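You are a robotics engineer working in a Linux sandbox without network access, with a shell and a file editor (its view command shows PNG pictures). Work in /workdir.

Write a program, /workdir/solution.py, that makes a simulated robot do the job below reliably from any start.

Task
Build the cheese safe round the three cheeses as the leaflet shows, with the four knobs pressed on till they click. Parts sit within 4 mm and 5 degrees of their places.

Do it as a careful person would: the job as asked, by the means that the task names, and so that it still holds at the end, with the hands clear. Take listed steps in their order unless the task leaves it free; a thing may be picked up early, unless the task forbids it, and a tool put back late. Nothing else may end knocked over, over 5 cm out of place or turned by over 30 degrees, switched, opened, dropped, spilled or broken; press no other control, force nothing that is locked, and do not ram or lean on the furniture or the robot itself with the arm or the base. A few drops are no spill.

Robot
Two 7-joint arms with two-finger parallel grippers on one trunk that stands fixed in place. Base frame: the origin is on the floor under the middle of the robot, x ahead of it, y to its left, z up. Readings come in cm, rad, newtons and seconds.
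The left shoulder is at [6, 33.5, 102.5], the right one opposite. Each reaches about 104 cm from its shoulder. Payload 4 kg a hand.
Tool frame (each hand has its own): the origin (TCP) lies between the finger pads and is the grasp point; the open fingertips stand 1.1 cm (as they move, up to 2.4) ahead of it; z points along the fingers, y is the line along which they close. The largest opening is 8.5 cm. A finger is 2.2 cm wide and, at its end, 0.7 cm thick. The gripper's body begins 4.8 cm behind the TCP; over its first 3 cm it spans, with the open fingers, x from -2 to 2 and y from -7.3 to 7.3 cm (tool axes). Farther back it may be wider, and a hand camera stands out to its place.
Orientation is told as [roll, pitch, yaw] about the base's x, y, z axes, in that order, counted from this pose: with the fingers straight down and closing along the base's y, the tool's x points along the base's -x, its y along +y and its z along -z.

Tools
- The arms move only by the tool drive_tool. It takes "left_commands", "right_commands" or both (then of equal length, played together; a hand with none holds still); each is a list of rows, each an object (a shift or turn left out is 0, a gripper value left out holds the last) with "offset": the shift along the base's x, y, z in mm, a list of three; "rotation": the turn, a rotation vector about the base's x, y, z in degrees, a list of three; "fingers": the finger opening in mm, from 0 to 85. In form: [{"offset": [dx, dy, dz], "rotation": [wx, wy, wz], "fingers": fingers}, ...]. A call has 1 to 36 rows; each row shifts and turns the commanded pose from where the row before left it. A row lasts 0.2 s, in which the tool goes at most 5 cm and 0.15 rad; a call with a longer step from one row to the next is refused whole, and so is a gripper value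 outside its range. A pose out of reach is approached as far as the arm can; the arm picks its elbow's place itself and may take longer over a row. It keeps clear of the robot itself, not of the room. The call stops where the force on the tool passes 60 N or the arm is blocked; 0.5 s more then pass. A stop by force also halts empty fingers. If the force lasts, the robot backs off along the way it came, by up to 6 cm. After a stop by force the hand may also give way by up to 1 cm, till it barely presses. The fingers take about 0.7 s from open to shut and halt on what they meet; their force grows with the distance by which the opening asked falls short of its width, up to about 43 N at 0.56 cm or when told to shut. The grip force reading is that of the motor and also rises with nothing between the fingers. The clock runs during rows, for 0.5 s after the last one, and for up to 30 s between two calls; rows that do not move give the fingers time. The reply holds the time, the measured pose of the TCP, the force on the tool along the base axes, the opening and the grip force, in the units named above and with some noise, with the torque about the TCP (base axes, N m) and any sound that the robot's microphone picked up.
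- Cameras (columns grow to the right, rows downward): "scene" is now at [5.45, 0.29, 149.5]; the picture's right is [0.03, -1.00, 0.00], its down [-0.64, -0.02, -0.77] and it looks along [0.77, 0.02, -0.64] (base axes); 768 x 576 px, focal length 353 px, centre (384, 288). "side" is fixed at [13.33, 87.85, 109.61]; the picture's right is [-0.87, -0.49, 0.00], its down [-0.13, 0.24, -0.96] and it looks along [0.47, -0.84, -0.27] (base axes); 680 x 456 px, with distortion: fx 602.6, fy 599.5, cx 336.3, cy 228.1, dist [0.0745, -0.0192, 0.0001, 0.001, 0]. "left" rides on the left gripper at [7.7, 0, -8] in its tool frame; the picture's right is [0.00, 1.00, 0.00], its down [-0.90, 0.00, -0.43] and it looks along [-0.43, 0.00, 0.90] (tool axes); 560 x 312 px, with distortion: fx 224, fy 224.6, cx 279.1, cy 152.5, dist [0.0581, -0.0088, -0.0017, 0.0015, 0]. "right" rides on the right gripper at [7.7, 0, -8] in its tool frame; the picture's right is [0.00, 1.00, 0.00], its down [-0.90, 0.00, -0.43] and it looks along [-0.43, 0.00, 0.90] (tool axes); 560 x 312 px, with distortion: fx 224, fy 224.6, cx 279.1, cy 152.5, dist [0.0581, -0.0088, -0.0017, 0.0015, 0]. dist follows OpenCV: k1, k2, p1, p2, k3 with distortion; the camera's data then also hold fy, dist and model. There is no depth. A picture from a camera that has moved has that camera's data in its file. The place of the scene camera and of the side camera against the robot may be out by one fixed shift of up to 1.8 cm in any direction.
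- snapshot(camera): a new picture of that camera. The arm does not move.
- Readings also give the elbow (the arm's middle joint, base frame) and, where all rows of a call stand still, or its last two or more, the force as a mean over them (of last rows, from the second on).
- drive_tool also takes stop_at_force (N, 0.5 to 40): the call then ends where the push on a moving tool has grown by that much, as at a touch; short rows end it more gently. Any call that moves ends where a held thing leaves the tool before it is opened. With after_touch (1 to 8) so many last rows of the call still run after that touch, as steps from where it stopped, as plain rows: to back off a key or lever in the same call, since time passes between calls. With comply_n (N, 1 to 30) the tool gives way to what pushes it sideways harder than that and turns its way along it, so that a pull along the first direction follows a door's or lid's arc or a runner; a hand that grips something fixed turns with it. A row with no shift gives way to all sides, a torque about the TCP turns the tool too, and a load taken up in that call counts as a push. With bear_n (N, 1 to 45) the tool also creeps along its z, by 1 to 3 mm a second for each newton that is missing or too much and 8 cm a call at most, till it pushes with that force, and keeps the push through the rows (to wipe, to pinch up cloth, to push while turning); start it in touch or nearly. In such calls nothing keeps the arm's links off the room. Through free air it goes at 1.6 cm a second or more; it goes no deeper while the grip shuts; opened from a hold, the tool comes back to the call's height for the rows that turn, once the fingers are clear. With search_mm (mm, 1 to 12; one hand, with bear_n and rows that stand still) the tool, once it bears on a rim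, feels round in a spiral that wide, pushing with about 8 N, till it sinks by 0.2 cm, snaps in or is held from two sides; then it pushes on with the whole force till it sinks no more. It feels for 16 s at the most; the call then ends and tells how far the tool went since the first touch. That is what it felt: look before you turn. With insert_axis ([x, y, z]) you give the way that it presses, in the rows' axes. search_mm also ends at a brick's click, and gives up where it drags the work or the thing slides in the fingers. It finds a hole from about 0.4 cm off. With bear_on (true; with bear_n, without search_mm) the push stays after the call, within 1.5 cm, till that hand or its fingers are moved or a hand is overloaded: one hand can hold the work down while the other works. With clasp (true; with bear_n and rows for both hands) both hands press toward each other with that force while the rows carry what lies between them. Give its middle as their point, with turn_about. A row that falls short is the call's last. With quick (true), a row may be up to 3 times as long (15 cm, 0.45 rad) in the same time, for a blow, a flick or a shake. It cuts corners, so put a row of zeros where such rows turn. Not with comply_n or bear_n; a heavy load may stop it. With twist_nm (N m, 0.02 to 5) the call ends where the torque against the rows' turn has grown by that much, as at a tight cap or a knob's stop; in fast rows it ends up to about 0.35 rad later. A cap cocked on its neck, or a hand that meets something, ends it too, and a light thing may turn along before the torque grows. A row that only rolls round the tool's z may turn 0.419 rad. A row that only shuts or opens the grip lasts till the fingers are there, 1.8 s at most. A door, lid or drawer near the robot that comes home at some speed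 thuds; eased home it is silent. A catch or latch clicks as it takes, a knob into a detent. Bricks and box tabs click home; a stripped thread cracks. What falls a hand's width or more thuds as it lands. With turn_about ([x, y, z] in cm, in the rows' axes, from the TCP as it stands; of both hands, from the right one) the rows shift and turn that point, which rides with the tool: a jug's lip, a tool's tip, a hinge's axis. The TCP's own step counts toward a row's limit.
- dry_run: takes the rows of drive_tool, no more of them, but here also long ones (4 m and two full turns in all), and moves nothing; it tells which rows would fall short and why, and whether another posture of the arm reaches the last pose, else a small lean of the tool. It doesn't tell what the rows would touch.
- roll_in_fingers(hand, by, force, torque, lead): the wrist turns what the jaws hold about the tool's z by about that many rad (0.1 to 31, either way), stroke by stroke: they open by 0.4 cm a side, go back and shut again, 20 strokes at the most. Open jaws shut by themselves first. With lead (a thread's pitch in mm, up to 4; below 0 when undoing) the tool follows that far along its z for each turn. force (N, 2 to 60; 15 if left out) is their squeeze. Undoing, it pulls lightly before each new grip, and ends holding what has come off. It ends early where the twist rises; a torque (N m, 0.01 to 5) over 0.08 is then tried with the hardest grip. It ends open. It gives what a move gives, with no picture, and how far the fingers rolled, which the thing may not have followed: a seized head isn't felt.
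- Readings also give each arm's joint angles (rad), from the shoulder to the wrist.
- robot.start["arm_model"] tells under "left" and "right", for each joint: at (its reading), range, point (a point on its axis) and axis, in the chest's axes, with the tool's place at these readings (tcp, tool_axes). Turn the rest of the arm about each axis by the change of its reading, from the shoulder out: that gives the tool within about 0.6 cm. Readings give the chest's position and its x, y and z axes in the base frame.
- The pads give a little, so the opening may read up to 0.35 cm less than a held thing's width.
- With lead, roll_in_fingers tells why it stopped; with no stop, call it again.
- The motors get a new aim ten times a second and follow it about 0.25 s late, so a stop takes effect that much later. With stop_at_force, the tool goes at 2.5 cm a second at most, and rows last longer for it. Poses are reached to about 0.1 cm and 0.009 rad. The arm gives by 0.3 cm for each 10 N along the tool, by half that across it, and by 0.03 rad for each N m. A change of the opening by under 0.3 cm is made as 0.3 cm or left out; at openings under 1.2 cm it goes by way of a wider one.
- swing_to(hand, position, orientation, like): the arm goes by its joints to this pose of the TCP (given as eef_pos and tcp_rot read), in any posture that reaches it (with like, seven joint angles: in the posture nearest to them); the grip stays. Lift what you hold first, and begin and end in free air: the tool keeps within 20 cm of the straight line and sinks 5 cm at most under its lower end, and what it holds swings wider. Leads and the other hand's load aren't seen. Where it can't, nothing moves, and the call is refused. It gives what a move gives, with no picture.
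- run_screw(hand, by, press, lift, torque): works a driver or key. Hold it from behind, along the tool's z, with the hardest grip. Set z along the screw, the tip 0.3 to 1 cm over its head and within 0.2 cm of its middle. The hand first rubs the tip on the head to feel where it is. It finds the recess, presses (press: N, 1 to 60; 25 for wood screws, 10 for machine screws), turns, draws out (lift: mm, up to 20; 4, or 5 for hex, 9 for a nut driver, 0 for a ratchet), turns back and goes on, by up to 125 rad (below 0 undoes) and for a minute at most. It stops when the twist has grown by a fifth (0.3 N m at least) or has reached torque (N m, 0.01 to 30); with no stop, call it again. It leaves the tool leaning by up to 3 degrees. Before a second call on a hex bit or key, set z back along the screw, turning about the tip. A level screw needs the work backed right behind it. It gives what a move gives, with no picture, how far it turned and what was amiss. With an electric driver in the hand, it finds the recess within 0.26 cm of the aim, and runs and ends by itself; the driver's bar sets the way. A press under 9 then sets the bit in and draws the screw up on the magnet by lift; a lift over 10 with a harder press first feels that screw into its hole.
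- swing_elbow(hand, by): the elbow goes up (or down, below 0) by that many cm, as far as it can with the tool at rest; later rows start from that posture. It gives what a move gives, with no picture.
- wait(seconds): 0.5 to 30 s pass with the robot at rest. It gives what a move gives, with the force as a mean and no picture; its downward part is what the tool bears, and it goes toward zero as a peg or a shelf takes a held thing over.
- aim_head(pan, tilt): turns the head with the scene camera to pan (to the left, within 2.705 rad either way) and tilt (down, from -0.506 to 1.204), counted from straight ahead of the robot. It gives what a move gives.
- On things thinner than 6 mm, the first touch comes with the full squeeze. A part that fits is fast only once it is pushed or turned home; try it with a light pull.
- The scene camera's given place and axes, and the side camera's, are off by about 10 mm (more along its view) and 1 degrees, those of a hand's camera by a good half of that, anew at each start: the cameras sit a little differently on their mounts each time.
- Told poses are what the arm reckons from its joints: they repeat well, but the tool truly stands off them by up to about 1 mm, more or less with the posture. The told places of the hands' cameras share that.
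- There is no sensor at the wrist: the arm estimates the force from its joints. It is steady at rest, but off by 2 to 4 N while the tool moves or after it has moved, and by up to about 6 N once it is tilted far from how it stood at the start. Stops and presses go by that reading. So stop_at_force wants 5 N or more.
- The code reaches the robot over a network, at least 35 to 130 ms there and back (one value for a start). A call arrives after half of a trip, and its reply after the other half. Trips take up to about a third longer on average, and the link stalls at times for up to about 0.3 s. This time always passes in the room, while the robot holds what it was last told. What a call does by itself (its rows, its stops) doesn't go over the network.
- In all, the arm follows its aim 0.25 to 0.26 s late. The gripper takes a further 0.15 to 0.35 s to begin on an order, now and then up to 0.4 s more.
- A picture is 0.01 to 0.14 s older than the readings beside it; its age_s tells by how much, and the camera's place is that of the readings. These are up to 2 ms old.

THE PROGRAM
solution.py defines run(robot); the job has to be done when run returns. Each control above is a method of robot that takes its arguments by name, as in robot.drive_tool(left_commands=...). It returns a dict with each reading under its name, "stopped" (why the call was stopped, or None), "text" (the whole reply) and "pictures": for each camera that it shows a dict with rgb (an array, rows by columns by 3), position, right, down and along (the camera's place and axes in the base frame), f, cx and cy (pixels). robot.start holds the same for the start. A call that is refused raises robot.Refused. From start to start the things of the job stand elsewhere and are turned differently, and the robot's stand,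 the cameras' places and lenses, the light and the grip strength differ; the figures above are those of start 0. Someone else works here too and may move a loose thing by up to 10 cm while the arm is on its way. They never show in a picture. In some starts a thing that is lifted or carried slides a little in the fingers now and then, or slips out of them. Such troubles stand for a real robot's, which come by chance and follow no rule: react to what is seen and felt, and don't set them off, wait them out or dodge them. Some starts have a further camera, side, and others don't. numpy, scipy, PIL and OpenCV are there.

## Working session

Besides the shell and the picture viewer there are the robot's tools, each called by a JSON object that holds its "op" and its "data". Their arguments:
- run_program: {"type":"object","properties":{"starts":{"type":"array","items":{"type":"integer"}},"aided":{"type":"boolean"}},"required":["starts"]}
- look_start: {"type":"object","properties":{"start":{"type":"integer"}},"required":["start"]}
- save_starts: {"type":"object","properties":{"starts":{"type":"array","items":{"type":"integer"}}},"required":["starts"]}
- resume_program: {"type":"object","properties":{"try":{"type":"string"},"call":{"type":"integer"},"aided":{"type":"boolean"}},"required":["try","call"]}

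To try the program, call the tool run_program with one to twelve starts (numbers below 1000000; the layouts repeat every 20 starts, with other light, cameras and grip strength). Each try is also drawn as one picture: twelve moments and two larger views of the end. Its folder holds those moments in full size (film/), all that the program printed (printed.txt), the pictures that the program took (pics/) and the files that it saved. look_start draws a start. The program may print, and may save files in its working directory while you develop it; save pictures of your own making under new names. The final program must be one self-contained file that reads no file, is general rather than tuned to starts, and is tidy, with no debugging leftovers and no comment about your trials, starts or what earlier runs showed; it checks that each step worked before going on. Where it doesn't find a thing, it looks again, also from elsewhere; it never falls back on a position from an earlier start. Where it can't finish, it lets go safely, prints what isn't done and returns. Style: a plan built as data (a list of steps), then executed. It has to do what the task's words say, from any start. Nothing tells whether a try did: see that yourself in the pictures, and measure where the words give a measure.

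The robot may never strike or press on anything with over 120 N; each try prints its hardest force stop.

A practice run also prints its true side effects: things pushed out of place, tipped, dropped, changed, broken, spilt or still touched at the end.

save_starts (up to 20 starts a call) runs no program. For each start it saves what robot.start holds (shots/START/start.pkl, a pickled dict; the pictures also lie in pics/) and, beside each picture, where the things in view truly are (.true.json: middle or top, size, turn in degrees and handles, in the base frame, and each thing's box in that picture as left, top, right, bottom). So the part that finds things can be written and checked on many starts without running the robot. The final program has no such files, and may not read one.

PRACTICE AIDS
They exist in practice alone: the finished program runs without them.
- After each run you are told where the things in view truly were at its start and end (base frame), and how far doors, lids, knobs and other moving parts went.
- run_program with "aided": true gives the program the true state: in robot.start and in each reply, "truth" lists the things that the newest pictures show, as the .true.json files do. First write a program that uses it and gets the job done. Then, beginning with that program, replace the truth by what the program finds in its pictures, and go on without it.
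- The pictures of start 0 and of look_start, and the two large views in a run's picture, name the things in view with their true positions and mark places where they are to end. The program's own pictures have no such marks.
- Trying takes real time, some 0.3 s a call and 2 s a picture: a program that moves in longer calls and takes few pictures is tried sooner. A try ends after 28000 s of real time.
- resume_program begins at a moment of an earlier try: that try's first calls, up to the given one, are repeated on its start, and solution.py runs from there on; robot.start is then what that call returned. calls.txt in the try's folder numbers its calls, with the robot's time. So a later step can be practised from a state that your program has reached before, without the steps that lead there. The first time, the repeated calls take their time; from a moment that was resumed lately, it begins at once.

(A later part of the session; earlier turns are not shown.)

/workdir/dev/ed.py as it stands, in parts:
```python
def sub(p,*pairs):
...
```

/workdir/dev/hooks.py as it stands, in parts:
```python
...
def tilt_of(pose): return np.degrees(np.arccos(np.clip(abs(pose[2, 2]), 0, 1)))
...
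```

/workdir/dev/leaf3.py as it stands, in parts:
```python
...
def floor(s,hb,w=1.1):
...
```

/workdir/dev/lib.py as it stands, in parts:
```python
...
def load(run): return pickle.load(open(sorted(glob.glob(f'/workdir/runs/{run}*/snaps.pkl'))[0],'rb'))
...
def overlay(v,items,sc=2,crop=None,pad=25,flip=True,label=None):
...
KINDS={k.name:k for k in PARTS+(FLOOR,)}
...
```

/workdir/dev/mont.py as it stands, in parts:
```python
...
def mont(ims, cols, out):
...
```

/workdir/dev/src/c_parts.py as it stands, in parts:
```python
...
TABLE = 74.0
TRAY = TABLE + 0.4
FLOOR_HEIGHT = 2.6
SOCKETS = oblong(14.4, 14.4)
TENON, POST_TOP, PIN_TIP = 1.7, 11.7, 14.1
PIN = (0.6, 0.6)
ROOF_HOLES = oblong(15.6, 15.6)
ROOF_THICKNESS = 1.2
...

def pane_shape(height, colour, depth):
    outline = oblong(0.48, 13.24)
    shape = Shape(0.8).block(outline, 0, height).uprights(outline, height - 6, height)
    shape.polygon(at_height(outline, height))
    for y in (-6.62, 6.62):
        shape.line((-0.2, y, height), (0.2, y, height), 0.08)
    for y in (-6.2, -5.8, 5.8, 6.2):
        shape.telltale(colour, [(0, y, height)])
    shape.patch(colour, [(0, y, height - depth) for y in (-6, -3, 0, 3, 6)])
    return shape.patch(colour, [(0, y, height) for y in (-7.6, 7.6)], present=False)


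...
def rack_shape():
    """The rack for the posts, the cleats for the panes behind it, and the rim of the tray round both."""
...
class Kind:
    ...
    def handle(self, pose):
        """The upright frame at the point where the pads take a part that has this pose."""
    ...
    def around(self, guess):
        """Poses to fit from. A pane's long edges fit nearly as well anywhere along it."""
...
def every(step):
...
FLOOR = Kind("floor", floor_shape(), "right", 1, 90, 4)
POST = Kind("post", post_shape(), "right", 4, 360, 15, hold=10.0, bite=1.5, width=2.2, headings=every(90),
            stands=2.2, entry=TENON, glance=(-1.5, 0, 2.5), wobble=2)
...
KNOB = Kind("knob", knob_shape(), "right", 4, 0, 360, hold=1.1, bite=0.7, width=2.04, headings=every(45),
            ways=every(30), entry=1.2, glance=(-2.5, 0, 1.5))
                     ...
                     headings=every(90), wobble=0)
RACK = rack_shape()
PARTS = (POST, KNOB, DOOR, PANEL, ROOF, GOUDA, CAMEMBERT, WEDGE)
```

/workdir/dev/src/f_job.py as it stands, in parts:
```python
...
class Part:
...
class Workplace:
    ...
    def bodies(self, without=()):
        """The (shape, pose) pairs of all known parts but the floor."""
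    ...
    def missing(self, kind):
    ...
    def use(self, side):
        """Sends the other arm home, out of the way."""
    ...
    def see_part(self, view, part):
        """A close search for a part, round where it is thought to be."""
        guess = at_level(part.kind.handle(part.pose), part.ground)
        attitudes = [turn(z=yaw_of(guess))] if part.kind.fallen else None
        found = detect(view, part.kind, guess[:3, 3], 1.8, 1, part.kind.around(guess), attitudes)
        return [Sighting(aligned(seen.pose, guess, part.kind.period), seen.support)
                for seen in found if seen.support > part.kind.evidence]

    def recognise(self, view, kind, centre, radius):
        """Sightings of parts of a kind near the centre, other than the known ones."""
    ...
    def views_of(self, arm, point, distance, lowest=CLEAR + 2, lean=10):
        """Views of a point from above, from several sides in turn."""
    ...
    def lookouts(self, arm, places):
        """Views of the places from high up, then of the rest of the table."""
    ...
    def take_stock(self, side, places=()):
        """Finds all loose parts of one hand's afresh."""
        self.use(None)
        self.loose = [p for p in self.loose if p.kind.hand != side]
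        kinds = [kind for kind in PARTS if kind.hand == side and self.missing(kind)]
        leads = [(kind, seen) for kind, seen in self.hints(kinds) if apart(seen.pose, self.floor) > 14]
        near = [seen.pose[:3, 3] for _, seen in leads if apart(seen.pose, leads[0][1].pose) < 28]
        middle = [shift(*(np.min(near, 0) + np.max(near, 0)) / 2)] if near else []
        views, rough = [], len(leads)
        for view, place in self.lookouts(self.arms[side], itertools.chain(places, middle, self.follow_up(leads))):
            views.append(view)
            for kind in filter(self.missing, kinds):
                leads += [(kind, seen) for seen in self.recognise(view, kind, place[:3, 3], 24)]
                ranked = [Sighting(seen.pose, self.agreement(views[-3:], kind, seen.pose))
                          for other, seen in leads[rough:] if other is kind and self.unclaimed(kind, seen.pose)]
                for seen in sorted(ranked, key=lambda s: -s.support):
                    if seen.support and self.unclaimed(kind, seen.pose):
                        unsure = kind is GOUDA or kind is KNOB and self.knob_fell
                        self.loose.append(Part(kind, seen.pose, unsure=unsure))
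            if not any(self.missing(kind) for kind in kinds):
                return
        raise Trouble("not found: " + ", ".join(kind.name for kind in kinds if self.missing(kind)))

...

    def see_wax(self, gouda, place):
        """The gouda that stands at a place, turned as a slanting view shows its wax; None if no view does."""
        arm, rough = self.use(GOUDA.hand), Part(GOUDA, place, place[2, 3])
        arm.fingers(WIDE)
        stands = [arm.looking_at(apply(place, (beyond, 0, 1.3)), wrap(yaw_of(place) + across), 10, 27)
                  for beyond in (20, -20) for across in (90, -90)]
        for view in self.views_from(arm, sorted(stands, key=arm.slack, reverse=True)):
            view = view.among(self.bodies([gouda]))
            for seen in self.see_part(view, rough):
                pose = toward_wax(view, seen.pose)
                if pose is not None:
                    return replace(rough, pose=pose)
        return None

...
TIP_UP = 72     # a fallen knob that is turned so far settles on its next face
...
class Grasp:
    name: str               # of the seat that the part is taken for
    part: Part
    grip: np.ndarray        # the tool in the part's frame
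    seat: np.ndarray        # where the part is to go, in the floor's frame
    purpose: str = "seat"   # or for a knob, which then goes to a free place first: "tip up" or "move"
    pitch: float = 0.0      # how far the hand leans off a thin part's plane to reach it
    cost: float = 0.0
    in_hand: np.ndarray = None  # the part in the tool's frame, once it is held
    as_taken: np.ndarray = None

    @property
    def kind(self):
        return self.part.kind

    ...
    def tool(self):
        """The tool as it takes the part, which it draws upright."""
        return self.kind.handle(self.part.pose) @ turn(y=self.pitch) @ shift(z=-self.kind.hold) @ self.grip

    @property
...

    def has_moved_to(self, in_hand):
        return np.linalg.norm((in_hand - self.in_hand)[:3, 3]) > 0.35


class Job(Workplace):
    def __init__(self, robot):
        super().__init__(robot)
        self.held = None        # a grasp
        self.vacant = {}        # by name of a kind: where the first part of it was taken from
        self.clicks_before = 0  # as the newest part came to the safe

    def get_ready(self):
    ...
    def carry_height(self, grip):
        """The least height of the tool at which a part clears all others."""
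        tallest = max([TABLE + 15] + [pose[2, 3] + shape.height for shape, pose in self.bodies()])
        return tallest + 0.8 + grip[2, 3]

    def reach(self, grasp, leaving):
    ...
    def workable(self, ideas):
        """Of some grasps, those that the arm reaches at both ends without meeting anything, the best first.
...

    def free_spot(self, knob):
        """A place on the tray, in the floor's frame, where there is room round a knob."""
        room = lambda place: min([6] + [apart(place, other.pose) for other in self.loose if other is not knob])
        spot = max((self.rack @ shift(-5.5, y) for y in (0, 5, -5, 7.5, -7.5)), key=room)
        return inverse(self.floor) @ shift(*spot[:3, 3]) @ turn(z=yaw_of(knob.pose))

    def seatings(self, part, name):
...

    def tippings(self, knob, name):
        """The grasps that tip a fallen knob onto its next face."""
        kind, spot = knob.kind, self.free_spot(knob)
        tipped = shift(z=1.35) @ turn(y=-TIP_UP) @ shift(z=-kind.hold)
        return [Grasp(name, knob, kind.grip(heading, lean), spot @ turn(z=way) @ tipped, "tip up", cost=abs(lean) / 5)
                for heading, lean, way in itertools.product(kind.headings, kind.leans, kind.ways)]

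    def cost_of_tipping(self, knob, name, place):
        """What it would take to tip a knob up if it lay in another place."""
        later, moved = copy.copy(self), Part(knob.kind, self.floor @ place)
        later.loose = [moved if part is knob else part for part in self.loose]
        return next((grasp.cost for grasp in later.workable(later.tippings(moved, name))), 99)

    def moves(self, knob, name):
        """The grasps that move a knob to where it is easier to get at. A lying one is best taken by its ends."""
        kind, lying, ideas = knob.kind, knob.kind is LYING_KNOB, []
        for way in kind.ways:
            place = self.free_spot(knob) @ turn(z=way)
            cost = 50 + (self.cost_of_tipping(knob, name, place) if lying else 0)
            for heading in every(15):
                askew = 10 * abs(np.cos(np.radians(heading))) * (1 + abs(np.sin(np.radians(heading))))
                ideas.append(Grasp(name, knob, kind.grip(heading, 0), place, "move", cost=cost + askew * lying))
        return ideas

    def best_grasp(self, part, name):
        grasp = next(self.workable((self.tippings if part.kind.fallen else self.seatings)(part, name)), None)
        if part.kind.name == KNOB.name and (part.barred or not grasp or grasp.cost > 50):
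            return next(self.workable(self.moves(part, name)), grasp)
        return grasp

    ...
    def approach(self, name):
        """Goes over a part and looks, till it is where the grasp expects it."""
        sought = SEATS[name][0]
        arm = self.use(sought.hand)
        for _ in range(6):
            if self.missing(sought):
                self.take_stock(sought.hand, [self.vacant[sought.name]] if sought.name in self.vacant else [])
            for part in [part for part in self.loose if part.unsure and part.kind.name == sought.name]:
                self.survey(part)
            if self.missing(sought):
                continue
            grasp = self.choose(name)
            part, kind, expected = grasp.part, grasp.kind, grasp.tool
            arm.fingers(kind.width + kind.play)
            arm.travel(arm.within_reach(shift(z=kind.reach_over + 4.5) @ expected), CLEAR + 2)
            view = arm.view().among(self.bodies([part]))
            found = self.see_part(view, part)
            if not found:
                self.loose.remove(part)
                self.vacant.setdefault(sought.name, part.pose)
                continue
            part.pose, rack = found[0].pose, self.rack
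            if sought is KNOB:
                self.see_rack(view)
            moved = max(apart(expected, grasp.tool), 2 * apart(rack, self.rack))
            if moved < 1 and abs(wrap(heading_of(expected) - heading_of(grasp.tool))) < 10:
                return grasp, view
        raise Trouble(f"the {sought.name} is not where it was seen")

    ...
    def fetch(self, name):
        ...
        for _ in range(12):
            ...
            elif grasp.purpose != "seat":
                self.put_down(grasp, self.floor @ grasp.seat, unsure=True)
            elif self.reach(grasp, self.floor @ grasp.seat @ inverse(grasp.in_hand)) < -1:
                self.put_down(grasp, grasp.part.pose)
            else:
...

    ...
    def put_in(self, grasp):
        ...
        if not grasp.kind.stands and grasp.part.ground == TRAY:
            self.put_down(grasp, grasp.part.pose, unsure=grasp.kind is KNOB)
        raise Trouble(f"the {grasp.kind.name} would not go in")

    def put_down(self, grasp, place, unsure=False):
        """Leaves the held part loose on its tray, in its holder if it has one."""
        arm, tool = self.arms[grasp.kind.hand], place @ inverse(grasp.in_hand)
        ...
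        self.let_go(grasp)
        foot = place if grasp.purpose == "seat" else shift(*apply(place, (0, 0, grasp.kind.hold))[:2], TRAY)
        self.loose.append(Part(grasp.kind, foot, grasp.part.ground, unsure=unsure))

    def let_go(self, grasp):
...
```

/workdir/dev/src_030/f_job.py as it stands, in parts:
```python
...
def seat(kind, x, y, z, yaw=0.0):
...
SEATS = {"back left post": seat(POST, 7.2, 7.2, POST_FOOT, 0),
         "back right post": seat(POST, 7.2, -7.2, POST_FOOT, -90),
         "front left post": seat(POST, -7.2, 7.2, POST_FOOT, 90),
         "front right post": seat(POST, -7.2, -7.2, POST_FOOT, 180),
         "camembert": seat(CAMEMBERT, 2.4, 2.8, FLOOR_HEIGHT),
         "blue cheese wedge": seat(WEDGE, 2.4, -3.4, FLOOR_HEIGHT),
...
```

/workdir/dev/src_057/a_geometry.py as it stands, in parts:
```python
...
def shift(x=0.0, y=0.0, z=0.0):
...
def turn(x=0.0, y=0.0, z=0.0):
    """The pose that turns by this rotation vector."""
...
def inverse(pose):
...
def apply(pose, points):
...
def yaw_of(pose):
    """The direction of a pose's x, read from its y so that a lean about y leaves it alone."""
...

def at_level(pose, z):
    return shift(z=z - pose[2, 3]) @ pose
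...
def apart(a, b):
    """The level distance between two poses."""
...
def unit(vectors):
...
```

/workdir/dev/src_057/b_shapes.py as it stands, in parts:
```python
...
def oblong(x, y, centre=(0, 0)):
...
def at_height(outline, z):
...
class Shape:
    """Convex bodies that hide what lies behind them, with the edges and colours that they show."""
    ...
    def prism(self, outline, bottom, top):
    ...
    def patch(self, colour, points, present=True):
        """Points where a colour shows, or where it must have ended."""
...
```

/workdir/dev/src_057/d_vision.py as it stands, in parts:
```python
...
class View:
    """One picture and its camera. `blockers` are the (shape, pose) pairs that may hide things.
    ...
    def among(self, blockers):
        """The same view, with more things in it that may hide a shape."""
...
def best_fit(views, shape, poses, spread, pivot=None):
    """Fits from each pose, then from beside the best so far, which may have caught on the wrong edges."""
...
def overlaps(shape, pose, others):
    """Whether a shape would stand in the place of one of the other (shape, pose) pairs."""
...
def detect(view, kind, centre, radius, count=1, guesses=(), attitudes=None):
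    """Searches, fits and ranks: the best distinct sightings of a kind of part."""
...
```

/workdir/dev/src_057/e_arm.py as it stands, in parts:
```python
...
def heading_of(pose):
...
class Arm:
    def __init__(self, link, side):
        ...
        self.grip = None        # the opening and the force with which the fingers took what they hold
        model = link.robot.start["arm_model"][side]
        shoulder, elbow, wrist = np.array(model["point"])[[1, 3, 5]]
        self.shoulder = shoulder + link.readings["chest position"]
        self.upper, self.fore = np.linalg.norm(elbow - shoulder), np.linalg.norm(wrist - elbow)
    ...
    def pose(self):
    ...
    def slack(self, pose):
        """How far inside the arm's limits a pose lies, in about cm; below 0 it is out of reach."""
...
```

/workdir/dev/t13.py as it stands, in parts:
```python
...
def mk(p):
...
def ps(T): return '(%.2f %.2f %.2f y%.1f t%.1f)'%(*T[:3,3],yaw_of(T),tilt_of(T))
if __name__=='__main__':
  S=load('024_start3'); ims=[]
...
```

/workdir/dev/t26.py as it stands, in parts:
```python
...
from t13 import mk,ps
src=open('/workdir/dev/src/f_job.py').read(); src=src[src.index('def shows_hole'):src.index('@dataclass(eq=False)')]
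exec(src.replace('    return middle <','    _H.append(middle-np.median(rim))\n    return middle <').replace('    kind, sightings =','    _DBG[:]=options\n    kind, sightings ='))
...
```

View /workdir/view/a.png

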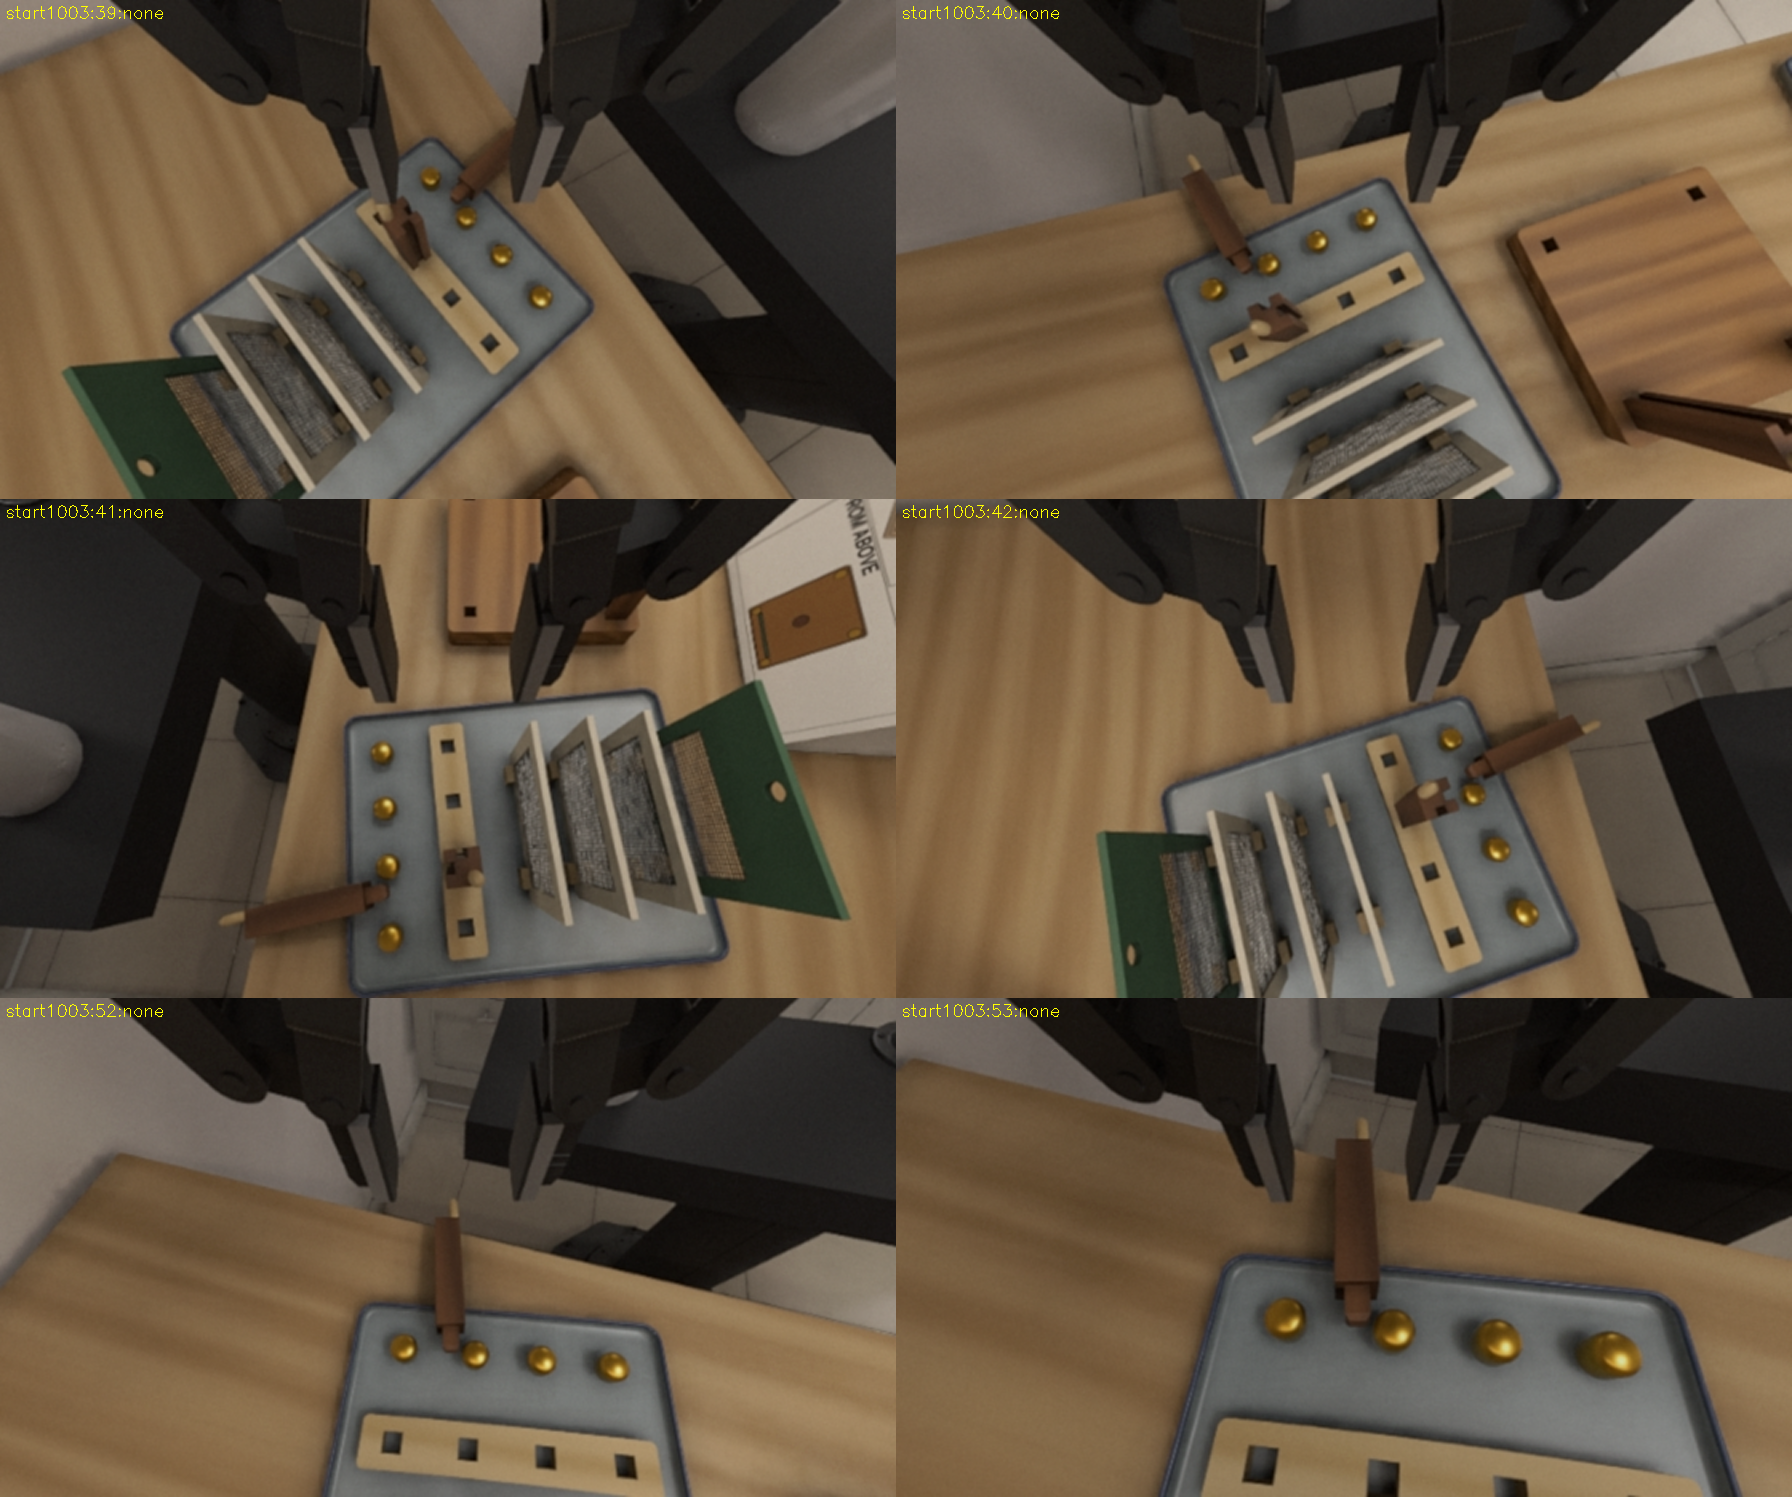

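```bash
cd /workdir/dev; rm -rf src_058a; cp -r src src_058a; python3 - <<'E'
from ed import sub
sub('src/a_geometry.py',
('''def at_level(pose, z):''','''def slope_of(pose):
    """How far a pose's x points downward."""
    return -np.degrees(np.arcsin(pose[2, 0]))


def at_level(pose, z):'''))
sub('src/b_shapes.py' if 'TENON, POST_TOP' in open('src/b_shapes.py').read() else 'src/c_parts.py',
('''PIN = (0.6, 0.6)
''','''POST_MIDDLE = (TENON + POST_TOP) / 2
PIN = (0.6, 0.6)
'''))
sub('src/c_parts.py',
('''def pane_shape(height''','''def lying_post_shape():
    """A post on any of its sides, with its foot over the origin and its top toward +x."""
    middle, length = (POST_MIDDLE, 0), POST_TOP - TENON
    shape = Shape(0.5).prism(oblong(length, 2.2, middle), 0, 2.2).prism(oblong(TENON, 1.2, (TENON / 2, 0)), 0.5, 1.7)
    shape.patch("walnut", at_height(np.r_[oblong(8.5, 1.4, middle), oblong(3, 1.4, middle)], 2.2))
    shape.patch("walnut", [(TENON / 2, 0, 1.7)])
    shape.patch("walnut", [(POST_TOP + 1.5, 0, 2.2)], present=False)
    return shape.patch("walnut", at_height(oblong(6, 5, middle), 2.2), present=False)


def pane_shape(height'''),
('''RACK = rack_shape()''','''LYING_POST = replace(POST, shape=lying_post_shape(), count=2, yaw_step=6, hold=1.1, bite=0.8, headings=(0, 180),
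                     ways=every(30), stands=0, wobble=8, fallen=True)
RACK = rack_shape()'''))
E
cat > p1.py <<'E'
from t13 import *
S=load('057_start1003'); ims=[]
for k in (38,39,40,41,42,52,53,59,60,61):
    p=S[k]
    if p['cam']=='scene': v=View(p); c,r=(60,0,TRAY),60
    else: j,v,T=mk(p); c,r=(42,-38,TRAY),24
    t=time.time(); f=detect(v,LYING_POST,c,r,3)
    print(k,'%.1f s'%(time.time()-t),[(ps(s.pose),round(s.support,2)) for s in f])
    ims.append(overlay(v,[(LYING_POST.shape,s.pose) for s in f],sc=1.2 if p['cam']!='scene' else .87,label=k))
mont(ims[:9],3,'/workdir/view/a.png')
E
python3 p1.py
```

```text
38 3.1 s [('(58.01 -1.61 74.60 y-1.1 t3.5)', np.float64(0.74)), ('(54.41 -49.43 74.30 y135.2 t1.9)', np.float64(0.75)), ('(46.78 16.77 73.32 y85.6 t18.8)', np.float64(0.7))]
39 1.7 s [('(47.96 -44.28 74.98 y100.4 t5.5)', np.float64(0.63)), ('(47.27 -40.52 75.82 y100.2 t11.9)', np.float64(0.61)), ('(65.65 -26.94 74.62 y-78.4 t7.5)', np.float64(0.55))]
40 1.9 s [('(40.80 -41.38 75.27 y-163.8 t8.1)', np.float64(0.73)), ('(59.64 -14.65 74.70 y60.5 t2.4)', np.float64(0.6)), ('(47.02 -39.71 74.27 y100.1 t4.2)', np.float64(0.6))]
41 1.8 s [('(40.81 -41.33 75.21 y-163.4 t7.2)', np.float64(0.78)), ('(56.75 -39.93 73.19 y103.3 t10.6)', np.float64(0.57)), ('(65.54 -26.36 73.96 y-82.9 t10.5)', np.float64(0.63))]
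42 1.4 s [('(40.70 -41.25 75.21 y-163.4 t7.3)', np.float64(0.85)), ('(41.45 -59.79 73.88 y81.0 t10.2)', np.float64(0.51)), ('(45.67 -32.22 75.12 y-79.5 t10.0)', np.float64(0.5))]
52 1.9 s [('(40.78 -41.24 75.12 y-163.2 t6.8)', np.float64(0.83)), ('(29.81 -23.71 75.33 y130.3 t8.0)', np.float64(0.53)), ('(20.45 -23.03 74.43 y-90.1 t4.4)', np.float64(0.3))]
53 2.3 s [('(40.77 -41.25 75.23 y-163.3 t7.1)', np.float64(0.86)), ('(37.82 -39.49 74.68 y-162.2 t6.4)', np.float64(0.39)), ('(25.27 -43.24 74.45 y-168.9 t0.3)', np.float64(0.35))]
59 1.6 s [('(40.66 -41.56 74.97 y-164.4 t5.1)', np.float64(0.59)), ('(60.46 -39.39 74.88 y99.3 t4.3)', np.float64(0.54)), ('(36.17 -41.15 74.83 y101.3 t8.5)', np.float64(0.52))]
60 1.7 s [('(40.78 -41.39 75.28 y-163.8 t8.2)', np.float64(0.76)), ('(58.18 -27.77 73.95 y-80.8 t5.1)', np.float64(0.6)), ('(59.37 -15.06 75.39 y60.2 t8.1)', np.float64(0.58))]
61 1.7 s [('(40.70 -41.38 74.89 y-163.4 t4.4)', np.float64(0.74)), ('(55.28 -28.29 74.01 y-79.6 t16.9)', np.float64(0.59)), ('(65.53 -26.34 74.10 y-81.7 t8.9)', np.float64(0.6))]
```

View /workdir/view/a.png

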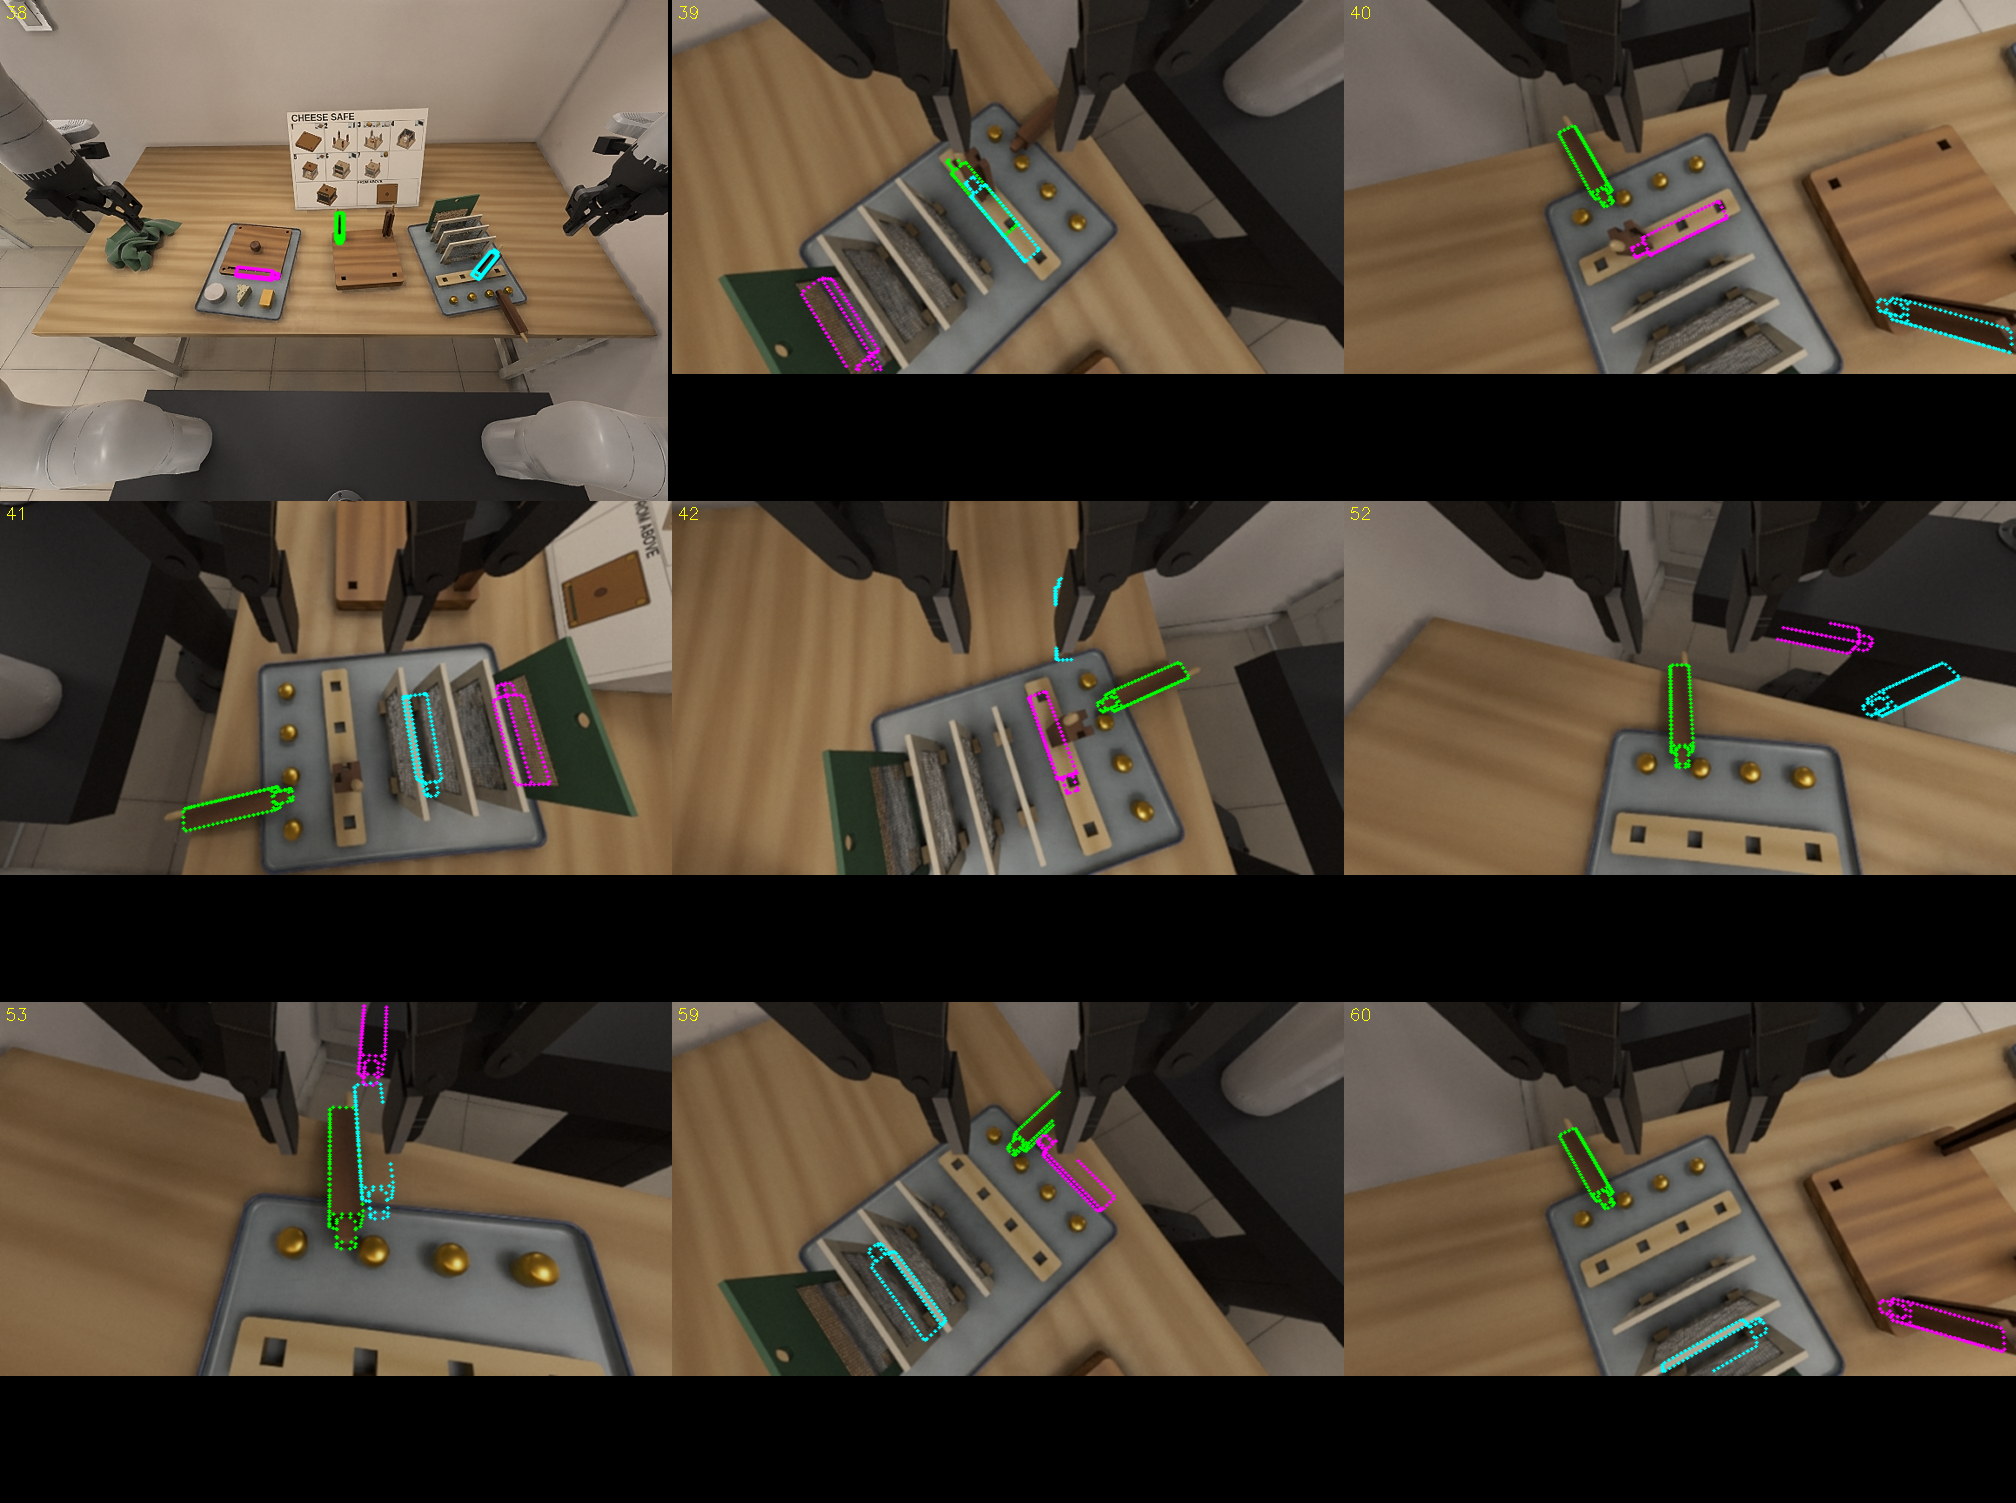

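```bash
cd /workdir/dev; python3 - <<'E'
from ed import sub
sub('src/c_parts.py',
('''    shape.patch("walnut", at_height(np.r_[oblong(8.5, 1.4, middle), oblong(3, 1.4, middle)], 2.2))
    shape.patch("walnut", [(TENON / 2, 0, 1.7)])
    shape.patch("walnut", [(POST_TOP + 1.5, 0, 2.2)], present=False)
    return shape.patch("walnut", at_height(oblong(6, 5, middle), 2.2), present=False)
''','''    for x in POST_MIDDLE + np.array([0, 2, -2, 4, -4]):
        shape.patch("walnut", [(x, y, 2.2) for y in (-0.6, 0, 0.6)])
    shape.patch("walnut", [(TENON / 2, 0, 1.7)])
    return shape.patch("walnut", at_height(oblong(6, 5, middle), 2.2), present=False)
'''))
sub('src/f_job.py',
('''    def see_wax(self, gouda, place):''','''    def find_lying_post(self):
        """Looks for a post that has toppled. Either end may rest on something, which only several views tell."""
        arm = self.use(POST.hand)
        for view, place in self.lookouts(arm, [self.rack, self.floor]):
            for rough in self.recognise(view, LYING_POST, place[:3, 3], 24):
                middle = rough.pose @ shift(POST_MIDDLE, 0, LYING_POST.hold)
                sight = unit(view.eye - middle[:3, 3])
                starts = [shift(*nearer * sight) @ middle @ turn(y=slope) @ inverse(middle) @ rough.pose
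                          for nearer in np.arange(-1, 3.1, 0.5) for slope in range(-12, 13, 6)]
                views = [other.among(self.bodies()) for other in [view, *self.views_of(arm, middle[:3, 3], 26)]]
                seen = best_fit(views, LYING_POST.shape, starts, LYING_POST.doubt * (1, 1, 5, 1, 1, 1), middle)
                if seen.support > 0.65:
                    self.loose.append(Part(LYING_POST, seen.pose, seen.pose[2, 3]))
                    self.knob_fell = True
                    return

    def see_wax(self, gouda, place):'''))
E
cat > p1.py <<'E'
from t13 import *
S=load('057_start1003'); ims=[]
V={}
for k in (39,40,41,42,52,53,59,60,61):
    p=S[k]; j,v,T=mk(p); j.loose=[q for q in mk(S[46])[0].loose if not(q.kind is POST and (k>50 or q.pose[0,3]<40))]; V[k]=(j,v)
for k,(j,v) in V.items():
    t=time.time(); f=j.recognise(v,LYING_POST,np.array((46,-38,TRAY)),24)
    print(k,'%.1f s'%(time.time()-t),[(ps(s.pose),round(s.support,2)) for s in f])
    for rough in f:
        middle = rough.pose @ shift(POST_MIDDLE, 0, LYING_POST.hold); sight = unit(v.eye - middle[:3, 3]); t=time.time()
        starts = [shift(*nearer * sight) @ middle @ turn(y=slope) @ inverse(middle) @ rough.pose for nearer in np.arange(-1, 3.1, 0.5) for slope in range(-12, 13, 6)]
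        views=[V[n][1].among(j.bodies()) for n in ((k,40,41,42) if k<50 else (k,59,60,61))]
        s=best_fit(views, LYING_POST.shape, starts, LYING_POST.doubt * (1, 1, 5, 1, 1, 1), middle); print('     ->',ps(s.pose),'slope %.1f'%slope_of(s.pose),round(s.support,2),'%.1f s'%(time.time()-t))
E
python3 p1.py
```

```text
39 1.3 s [('(40.36 -41.06 74.71 y-159.5 t19.4)', np.float64(0.48))]
     -> (40.85 -41.31 75.47 y-163.6 t8.2) slope 7.7 0.76 1.9 s
40 1.5 s [('(40.79 -41.38 75.26 y-163.9 t8.1)', np.float64(0.78)), ('(58.66 -16.87 74.96 y-177.7 t6.4)', np.float64(0.53))]
     -> (40.84 -41.33 75.40 y-163.7 t8.2) slope 7.4 0.81 2.1 s
     -> (58.90 -14.56 72.67 y-175.4 t29.2) slope -0.4 0.76 1.8 s
41 1.5 s [('(40.82 -41.34 75.21 y-163.5 t7.2)', np.float64(0.84)), ('(29.11 -44.66 75.09 y93.3 t7.3)', np.float64(0.46))]
     -> (40.87 -41.32 75.45 y-163.6 t8.1) slope 7.6 0.81 2.0 s
     -> (29.05 -44.73 74.97 y94.0 t8.7) slope 7.4 0.46 1.9 s
42 1.0 s [('(40.70 -41.25 75.21 y-163.4 t7.2)', np.float64(0.89))]
     -> (40.89 -41.28 75.54 y-163.5 t8.4) slope 7.8 0.82 1.8 s
52 1.6 s [('(40.78 -41.24 75.14 y-163.2 t6.8)', np.float64(0.88)), ('(21.57 -14.01 74.55 y-49.6 t1.8)', np.float64(0.5))]
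     -> (40.92 -41.26 75.65 y-163.4 t8.6) slope 8.2 0.78 2.0 s
     -> (21.74 -14.21 72.54 y-49.6 t13.4) slope -13.4 0.37 1.9 s
53 1.7 s [('(40.77 -41.25 75.25 y-163.3 t7.2)', np.float64(0.88))]
     -> (40.90 -41.24 75.62 y-163.3 t8.3) slope 8.0 0.77 1.9 s
59 1.3 s [('(40.66 -41.55 74.98 y-164.3 t5.2)', np.float64(0.55))]
     -> (40.88 -41.32 75.56 y-163.6 t8.6) slope 8.0 0.73 2.0 s
60 1.5 s [('(40.78 -41.39 75.27 y-163.8 t8.1)', np.float64(0.81)), ('(56.29 -16.82 74.80 y-177.1 t8.6)', np.float64(0.56))]
     -> (40.86 -41.33 75.48 y-163.6 t8.4) slope 7.7 0.78 1.8 s
     -> (55.30 -14.58 72.19 y-176.0 t31.2) slope -9.1 0.69 2.0 s
61 1.5 s [('(40.82 -41.33 75.18 y-163.4 t7.3)', np.float64(0.81)), ('(28.49 -44.48 73.72 y86.9 t7.5)', np.float64(0.45))]
     -> (40.84 -41.35 75.31 y-163.5 t8.0) slope 7.3 0.77 1.9 s
     -> (29.41 -44.67 75.69 y93.9 t8.7) slope 7.3 0.52 1.8 s
```

```bash
cd /workdir/dev; python3 - <<'E'
from ed import sub
sub('src/f_job.py',
('''                if seen.support > 0.65:
                    self.loose''','''                sunk = apply(seen.pose, (POST_MIDDLE, 0, 0))[2] < TABLE - 0.5
                if seen.support > 0.65 and not sunk and not overlaps(LYING_POST.shape, seen.pose, [floor]):
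                    self.loose'''),
('''        arm = self.use(POST.hand)
        for view, place in self.lookouts(arm, [self.rack''','''        arm, floor = self.use(POST.hand), (FLOOR.shape, self.floor)
        for view, place in self.lookouts(arm, [self.rack'''),
('''        found = detect(view, part.kind, guess[:3, 3], 1.8, 1, part.kind.around(guess), attitudes)
''','''        guesses = [part.pose] if part.kind is LYING_POST else part.kind.around(guess)
        found = detect(view, part.kind, guess[:3, 3], 1.8, 1, guesses, attitudes)
'''),
('''        self.loose = [p for p in self.loose if p.kind.hand != side]
''','''        self.loose = [p for p in self.loose if p.kind.hand != side or p.kind is LYING_POST]
'''),
('''    purpose: str = "seat"   # or for a knob, which then goes to a free place first: "tip up" or "move"
''','''    purpose: str = "seat"   # or for a part that has to go to a free place first: "tip up" or "move"
'''),
('''        return self.kind.handle(self.part.pose) @ turn(y=self.pitch) @ shift(z=-self.kind.hold) @ self.grip
''','''        pitch = slope_of(self.part.pose) if self.kind is LYING_POST else self.pitch
        return self.kind.handle(self.part.pose) @ turn(y=pitch) @ shift(z=-self.kind.hold) @ self.grip
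'''),
('''    def has_moved_to(self, in_hand):
        return np.linalg.norm((in_hand - self.in_hand)[:3, 3]) > 0.35
''','''    def has_moved_to(self, in_hand):
        return np.linalg.norm((in_hand - self.in_hand)[:3, 3]) > 0.35

    def left_at(self, place):
        """The loose part that there is once it is let go at a place."""
        kind, foot = self.kind, shift(*apply(place, (0, 0, self.kind.hold)))
        if kind is LYING_POST:
            return Part(POST, foot, foot[2, 3]) if self.purpose == "tip up" else Part(kind, place, place[2, 3])
        pose = place if self.purpose == "seat" else at_level(foot, TRAY)
        return Part(kind, pose, self.part.ground, unsure=kind.name == KNOB.name)
'''),
('''        return tallest + 0.8 + grip[2, 3]
''','''        return tallest + 0.8 + np.linalg.norm(grip[:3, 3])
'''),
('''    def tippings(self, knob, name):
        """The grasps that tip a fallen knob onto its next face."""
        kind, spot = knob.kind, self.free_spot(knob)
        tipped = shift(z=1.35) @ turn(y=-TIP_UP) @ shift(z=-kind.hold)
        return [Grasp(name, knob, kind.grip(heading, lean), spot @ turn(z=way) @ tipped, "tip up", cost=abs(lean) / 5)
                for heading, lean, way in itertools.product(kind.headings, kind.leans, kind.ways)]

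    def cost_of_tipping(self, knob, name, place):
        """What it would take to tip a knob up if it lay in another place."""
        later, moved = copy.copy(self), Part(knob.kind, self.floor @ place)
        later.loose = [moved if part is knob else part for part in self.loose]
        return next((grasp.cost for grasp in later.workable(later.tippings(moved, name))), 99)
''','''    def tippings(self, part, name):
        """The grasps that tip a fallen knob onto its next face, or a post that was laid flat onto its tenon."""
        kind, spot = part.kind, self.free_spot(part, name)
        if kind is LYING_POST:
            tipped = turn(y=-90) @ shift(z=-kind.hold)
            grips = [(shift(9) @ kind.grip(180, lean), 0) for lean in (45, 55)]
        else:
            tipped = shift(z=1.35) @ turn(y=-TIP_UP) @ shift(z=-kind.hold)
            grips = [(kind.grip(heading, lean), abs(lean) / 5) for heading in kind.headings for lean in kind.leans]
        return [Grasp(name, part, grip, spot @ turn(z=way) @ tipped, "tip up", cost=cost)
                for grip, cost in grips for way in kind.ways]

    def cost_of_tipping(self, part, name, place):
        """What it would take to tip a part up if it lay in another place."""
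        later, moved = copy.copy(self), Part(part.kind, self.floor @ place)
        later.loose = [moved if other is part else other for other in self.loose]
        return next((grasp.cost for grasp in later.workable(later.tippings(moved, name))), 99)

    def layings(self, post, name):
        """The grasps that lay a toppled post flat on the floor, turned so that it can be tipped up."""
        kind, ideas = post.kind, []
        for way in kind.ways:
            place = self.free_spot(post, name) @ turn(z=way) @ shift(-POST_MIDDLE)
            cost = 50 + self.cost_of_tipping(post, name, place)
            ideas += [Grasp(name, post, shift(POST_MIDDLE + off) @ kind.grip(heading, 0), place, "move", cost=cost + abs(off))
                      for heading in kind.headings for off in (0, 1.7, -1.7, 3.4, -3.4)]
        return ideas
'''),
('''    def free_spot(self, knob):
        """A place on the tray, in the floor's frame, where there is room round a knob."""
        room = lambda place: min([6] + [apart(place, other.pose) for other in self.loose if other is not knob])
        spot = max((self.rack @ shift(-5.5, y) for y in (0, 5, -5, 7.5, -7.5)), key=room)
        return inverse(self.floor) @ shift(*spot[:3, 3]) @ turn(z=yaw_of(knob.pose))
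''','''    def free_spot(self, part, name):
        """A place with room round it, in the floor's frame: for a knob on the tray, for a post toward its corner."""
        if part.kind is LYING_POST:
            return shift(*0.35 * SEATS[name][1][:2, 3], FLOOR_HEIGHT)
        room = lambda place: min([6] + [apart(place, other.pose) for other in self.loose if other is not part])
        spot = max((self.rack @ shift(-5.5, y) for y in (0, 5, -5, 7.5, -7.5)), key=room)
        return inverse(self.floor) @ shift(*spot[:3, 3]) @ turn(z=yaw_of(part.pose))
'''),
("place = self.free_spot(knob) @ turn(z=way)","place = self.free_spot(knob, name) @ turn(z=way)"),
('''    def best_grasp(self, part, name):
''','''    def best_grasp(self, part, name):
        if part.kind is LYING_POST:
            flat = np.isclose(part.ground, TABLE + FLOOR_HEIGHT)
            return next(self.workable(self.tippings(part, name) * int(flat) + self.layings(part, name)), None)
'''),
('''            if self.missing(sought):
                self.take_stock''','''            if self.missing(sought):
                if sought is POST:
                    self.find_lying_post()
                self.take_stock'''),
("self.put_down(grasp, self.floor @ grasp.seat, unsure=True)","self.put_down(grasp, self.floor @ grasp.seat)"),
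("self.put_down(grasp, grasp.part.pose, unsure=grasp.kind is KNOB)","self.put_down(grasp, grasp.part.pose)"),
("def put_down(self, grasp, place, unsure=False):\n        \"\"\"Leaves the held part loose on its tray, in its holder if it has one.\"\"\"","def put_down(self, grasp, place):\n        \"\"\"Leaves the held part loose at a place, in its holder if it has one.\"\"\""),
('''        foot = place if grasp.purpose == "seat" else shift(*apply(place, (0, 0, grasp.kind.hold))[:2], TRAY)
        self.loose.append(Part(grasp.kind, foot, grasp.part.ground, unsure=unsure))
''','''        self.loose.append(grasp.left_at(place))
'''))
E
cat > p2.py <<'E'
from t13 import *
import glob
class R: pass
def job_from(run):
    f=sorted(glob.glob(f'/workdir/runs/{run}*/states.pkl'))[0]; st=[s for s in pickle.load(open(f,'rb')) if 'stand the front right' in s['what']][0]
    r=R(); r.start={'arm_model':st['model'],'chest position':np.array([0,0,102.5])}; j=Job(r); j.floor=st['floor']; j.rack=st['rack']
    j.loose=[Part(KINDS[n],T) for n,T in st['loose'] if n!='post']; j.built={n:Part(SEATS[n][0],T) for n,T in st['built'].items()}
    return j
if __name__=='__main__':
  runs=sorted({int(f.split('start')[-1])%20:f.split('/')[-1] for f in sorted(glob.glob('/workdir/runs/049*')+glob.glob('/workdir/runs/05[07]*')+glob.glob('/workdir/runs/044*'))}.items())
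  name='front right post'
  for lay,run in runs:
    j=job_from(run); post=Part(LYING_POST,j.rack@shift(-8,-3,.8)@turn(z=170)@turn(y=8),75.2); j.loose.append(post); t=time.time()
    g=j.best_grasp(post,name); out=f'{lay} floor {j.floor[:2,3].round()} '
    if g:
        out+='move cost %.1f h%.0f->%.0f (%.1f s)'%(g.cost,heading_of(g.tool),heading_of(j.floor@g.seat@g.grip),time.time()-t)
        p2=g.left_at(j.floor@g.seat); j.loose[-1]=p2; g=j.best_grasp(p2,name)
        a=j.arms['right']; L=j.floor@g.seat@g.grip
        out+=' | %s cost %.1f h%.0f lean %.0f slack %.1f -> h%.0f slack %.1f'%(g.purpose,g.cost,heading_of(g.tool),tilt_of(g.tool),a.slack(g.tool),heading_of(L),a.slack(L))
        p3=g.left_at(j.floor@g.seat); j.loose[-1]=p3; out+=' | '+str([round(getattr(j.best_grasp(replace(p3,pose=p3.pose@turn(z=yaw_of(g.seat)+yaw_of(j.floor)+y)) if 0 else p3,name),'cost',-1),1) for y in (0,)])
    print(out,flush=True)
E
python3 p2.py
```

```text
0 floor [57.  6.] move cost 53.4 h-12->-15 (0.3 s) | tip up cost 0.1 h-15 lean 45 slack 9.0 -> h-75 slack 8.2 | [np.float64(0.4)]
1 floor [52.  2.] 
2 floor [53.  5.] move cost 106.6 h-10->1 (0.4 s) | tip up cost 0.1 h1 lean 45 slack 7.1 -> h-59 slack 9.8 | [np.float64(0.4)]
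3 floor [52. -7.] 
4 floor [ 62. -12.] move cost 53.8 h-17->4 (0.5 s) | tip up cost 0.1 h4 lean 55 slack 4.1 -> h-56 slack 6.7 | [np.float64(0.4)]
5 floor [48. -1.] 
6 floor [53. -8.] move cost 55.7 h8->68 (0.5 s) | tip up cost 0.1 h68 lean 45 slack 8.1 -> h98 slack 5.9 | [np.float64(0.4)]
7 floor [58. -5.] move cost 55.6 h12->-15 (0.5 s) | tip up cost 0.1 h-15 lean 45 slack 7.8 -> h-75 slack 9.5 | [np.float64(0.4)]
8 floor [54.  5.] 
9 floor [54. -5.] 
10 floor [54.  6.] 
11 floor [53.  5.] 
12 floor [54.  6.] 
13 floor [54. -1.] 
14 floor [54. -6.] 
15 floor [48. 11.] move cost 55.0 h-21->-12 (0.3 s) | tip up cost 0.1 h-12 lean 45 slack 8.7 -> h-72 slack 7.4 | [np.float64(0.4)]
16 floor [56.  1.] move cost 106.9 h-9->-2 (0.4 s) | tip up cost 0.1 h-2 lean 45 slack 7.1 -> h-62 slack 9.7 | [np.float64(0.4)]
17 floor [49. -9.] 
18 floor [59. -3.] move cost 52.3 h-17->-0 (0.3 s) | tip up cost 0.1 h-0 lean 45 slack 6.7 -> h-60 slack 7.8 | [np.float64(0.4)]
19 floor [58. -1.] move cost 107.0 h-10->1 (0.4 s) | tip up cost 0.1 h1 lean 55 slack 10.2 -> h-59 slack 9.5 | [np.float64(0.4)]
```

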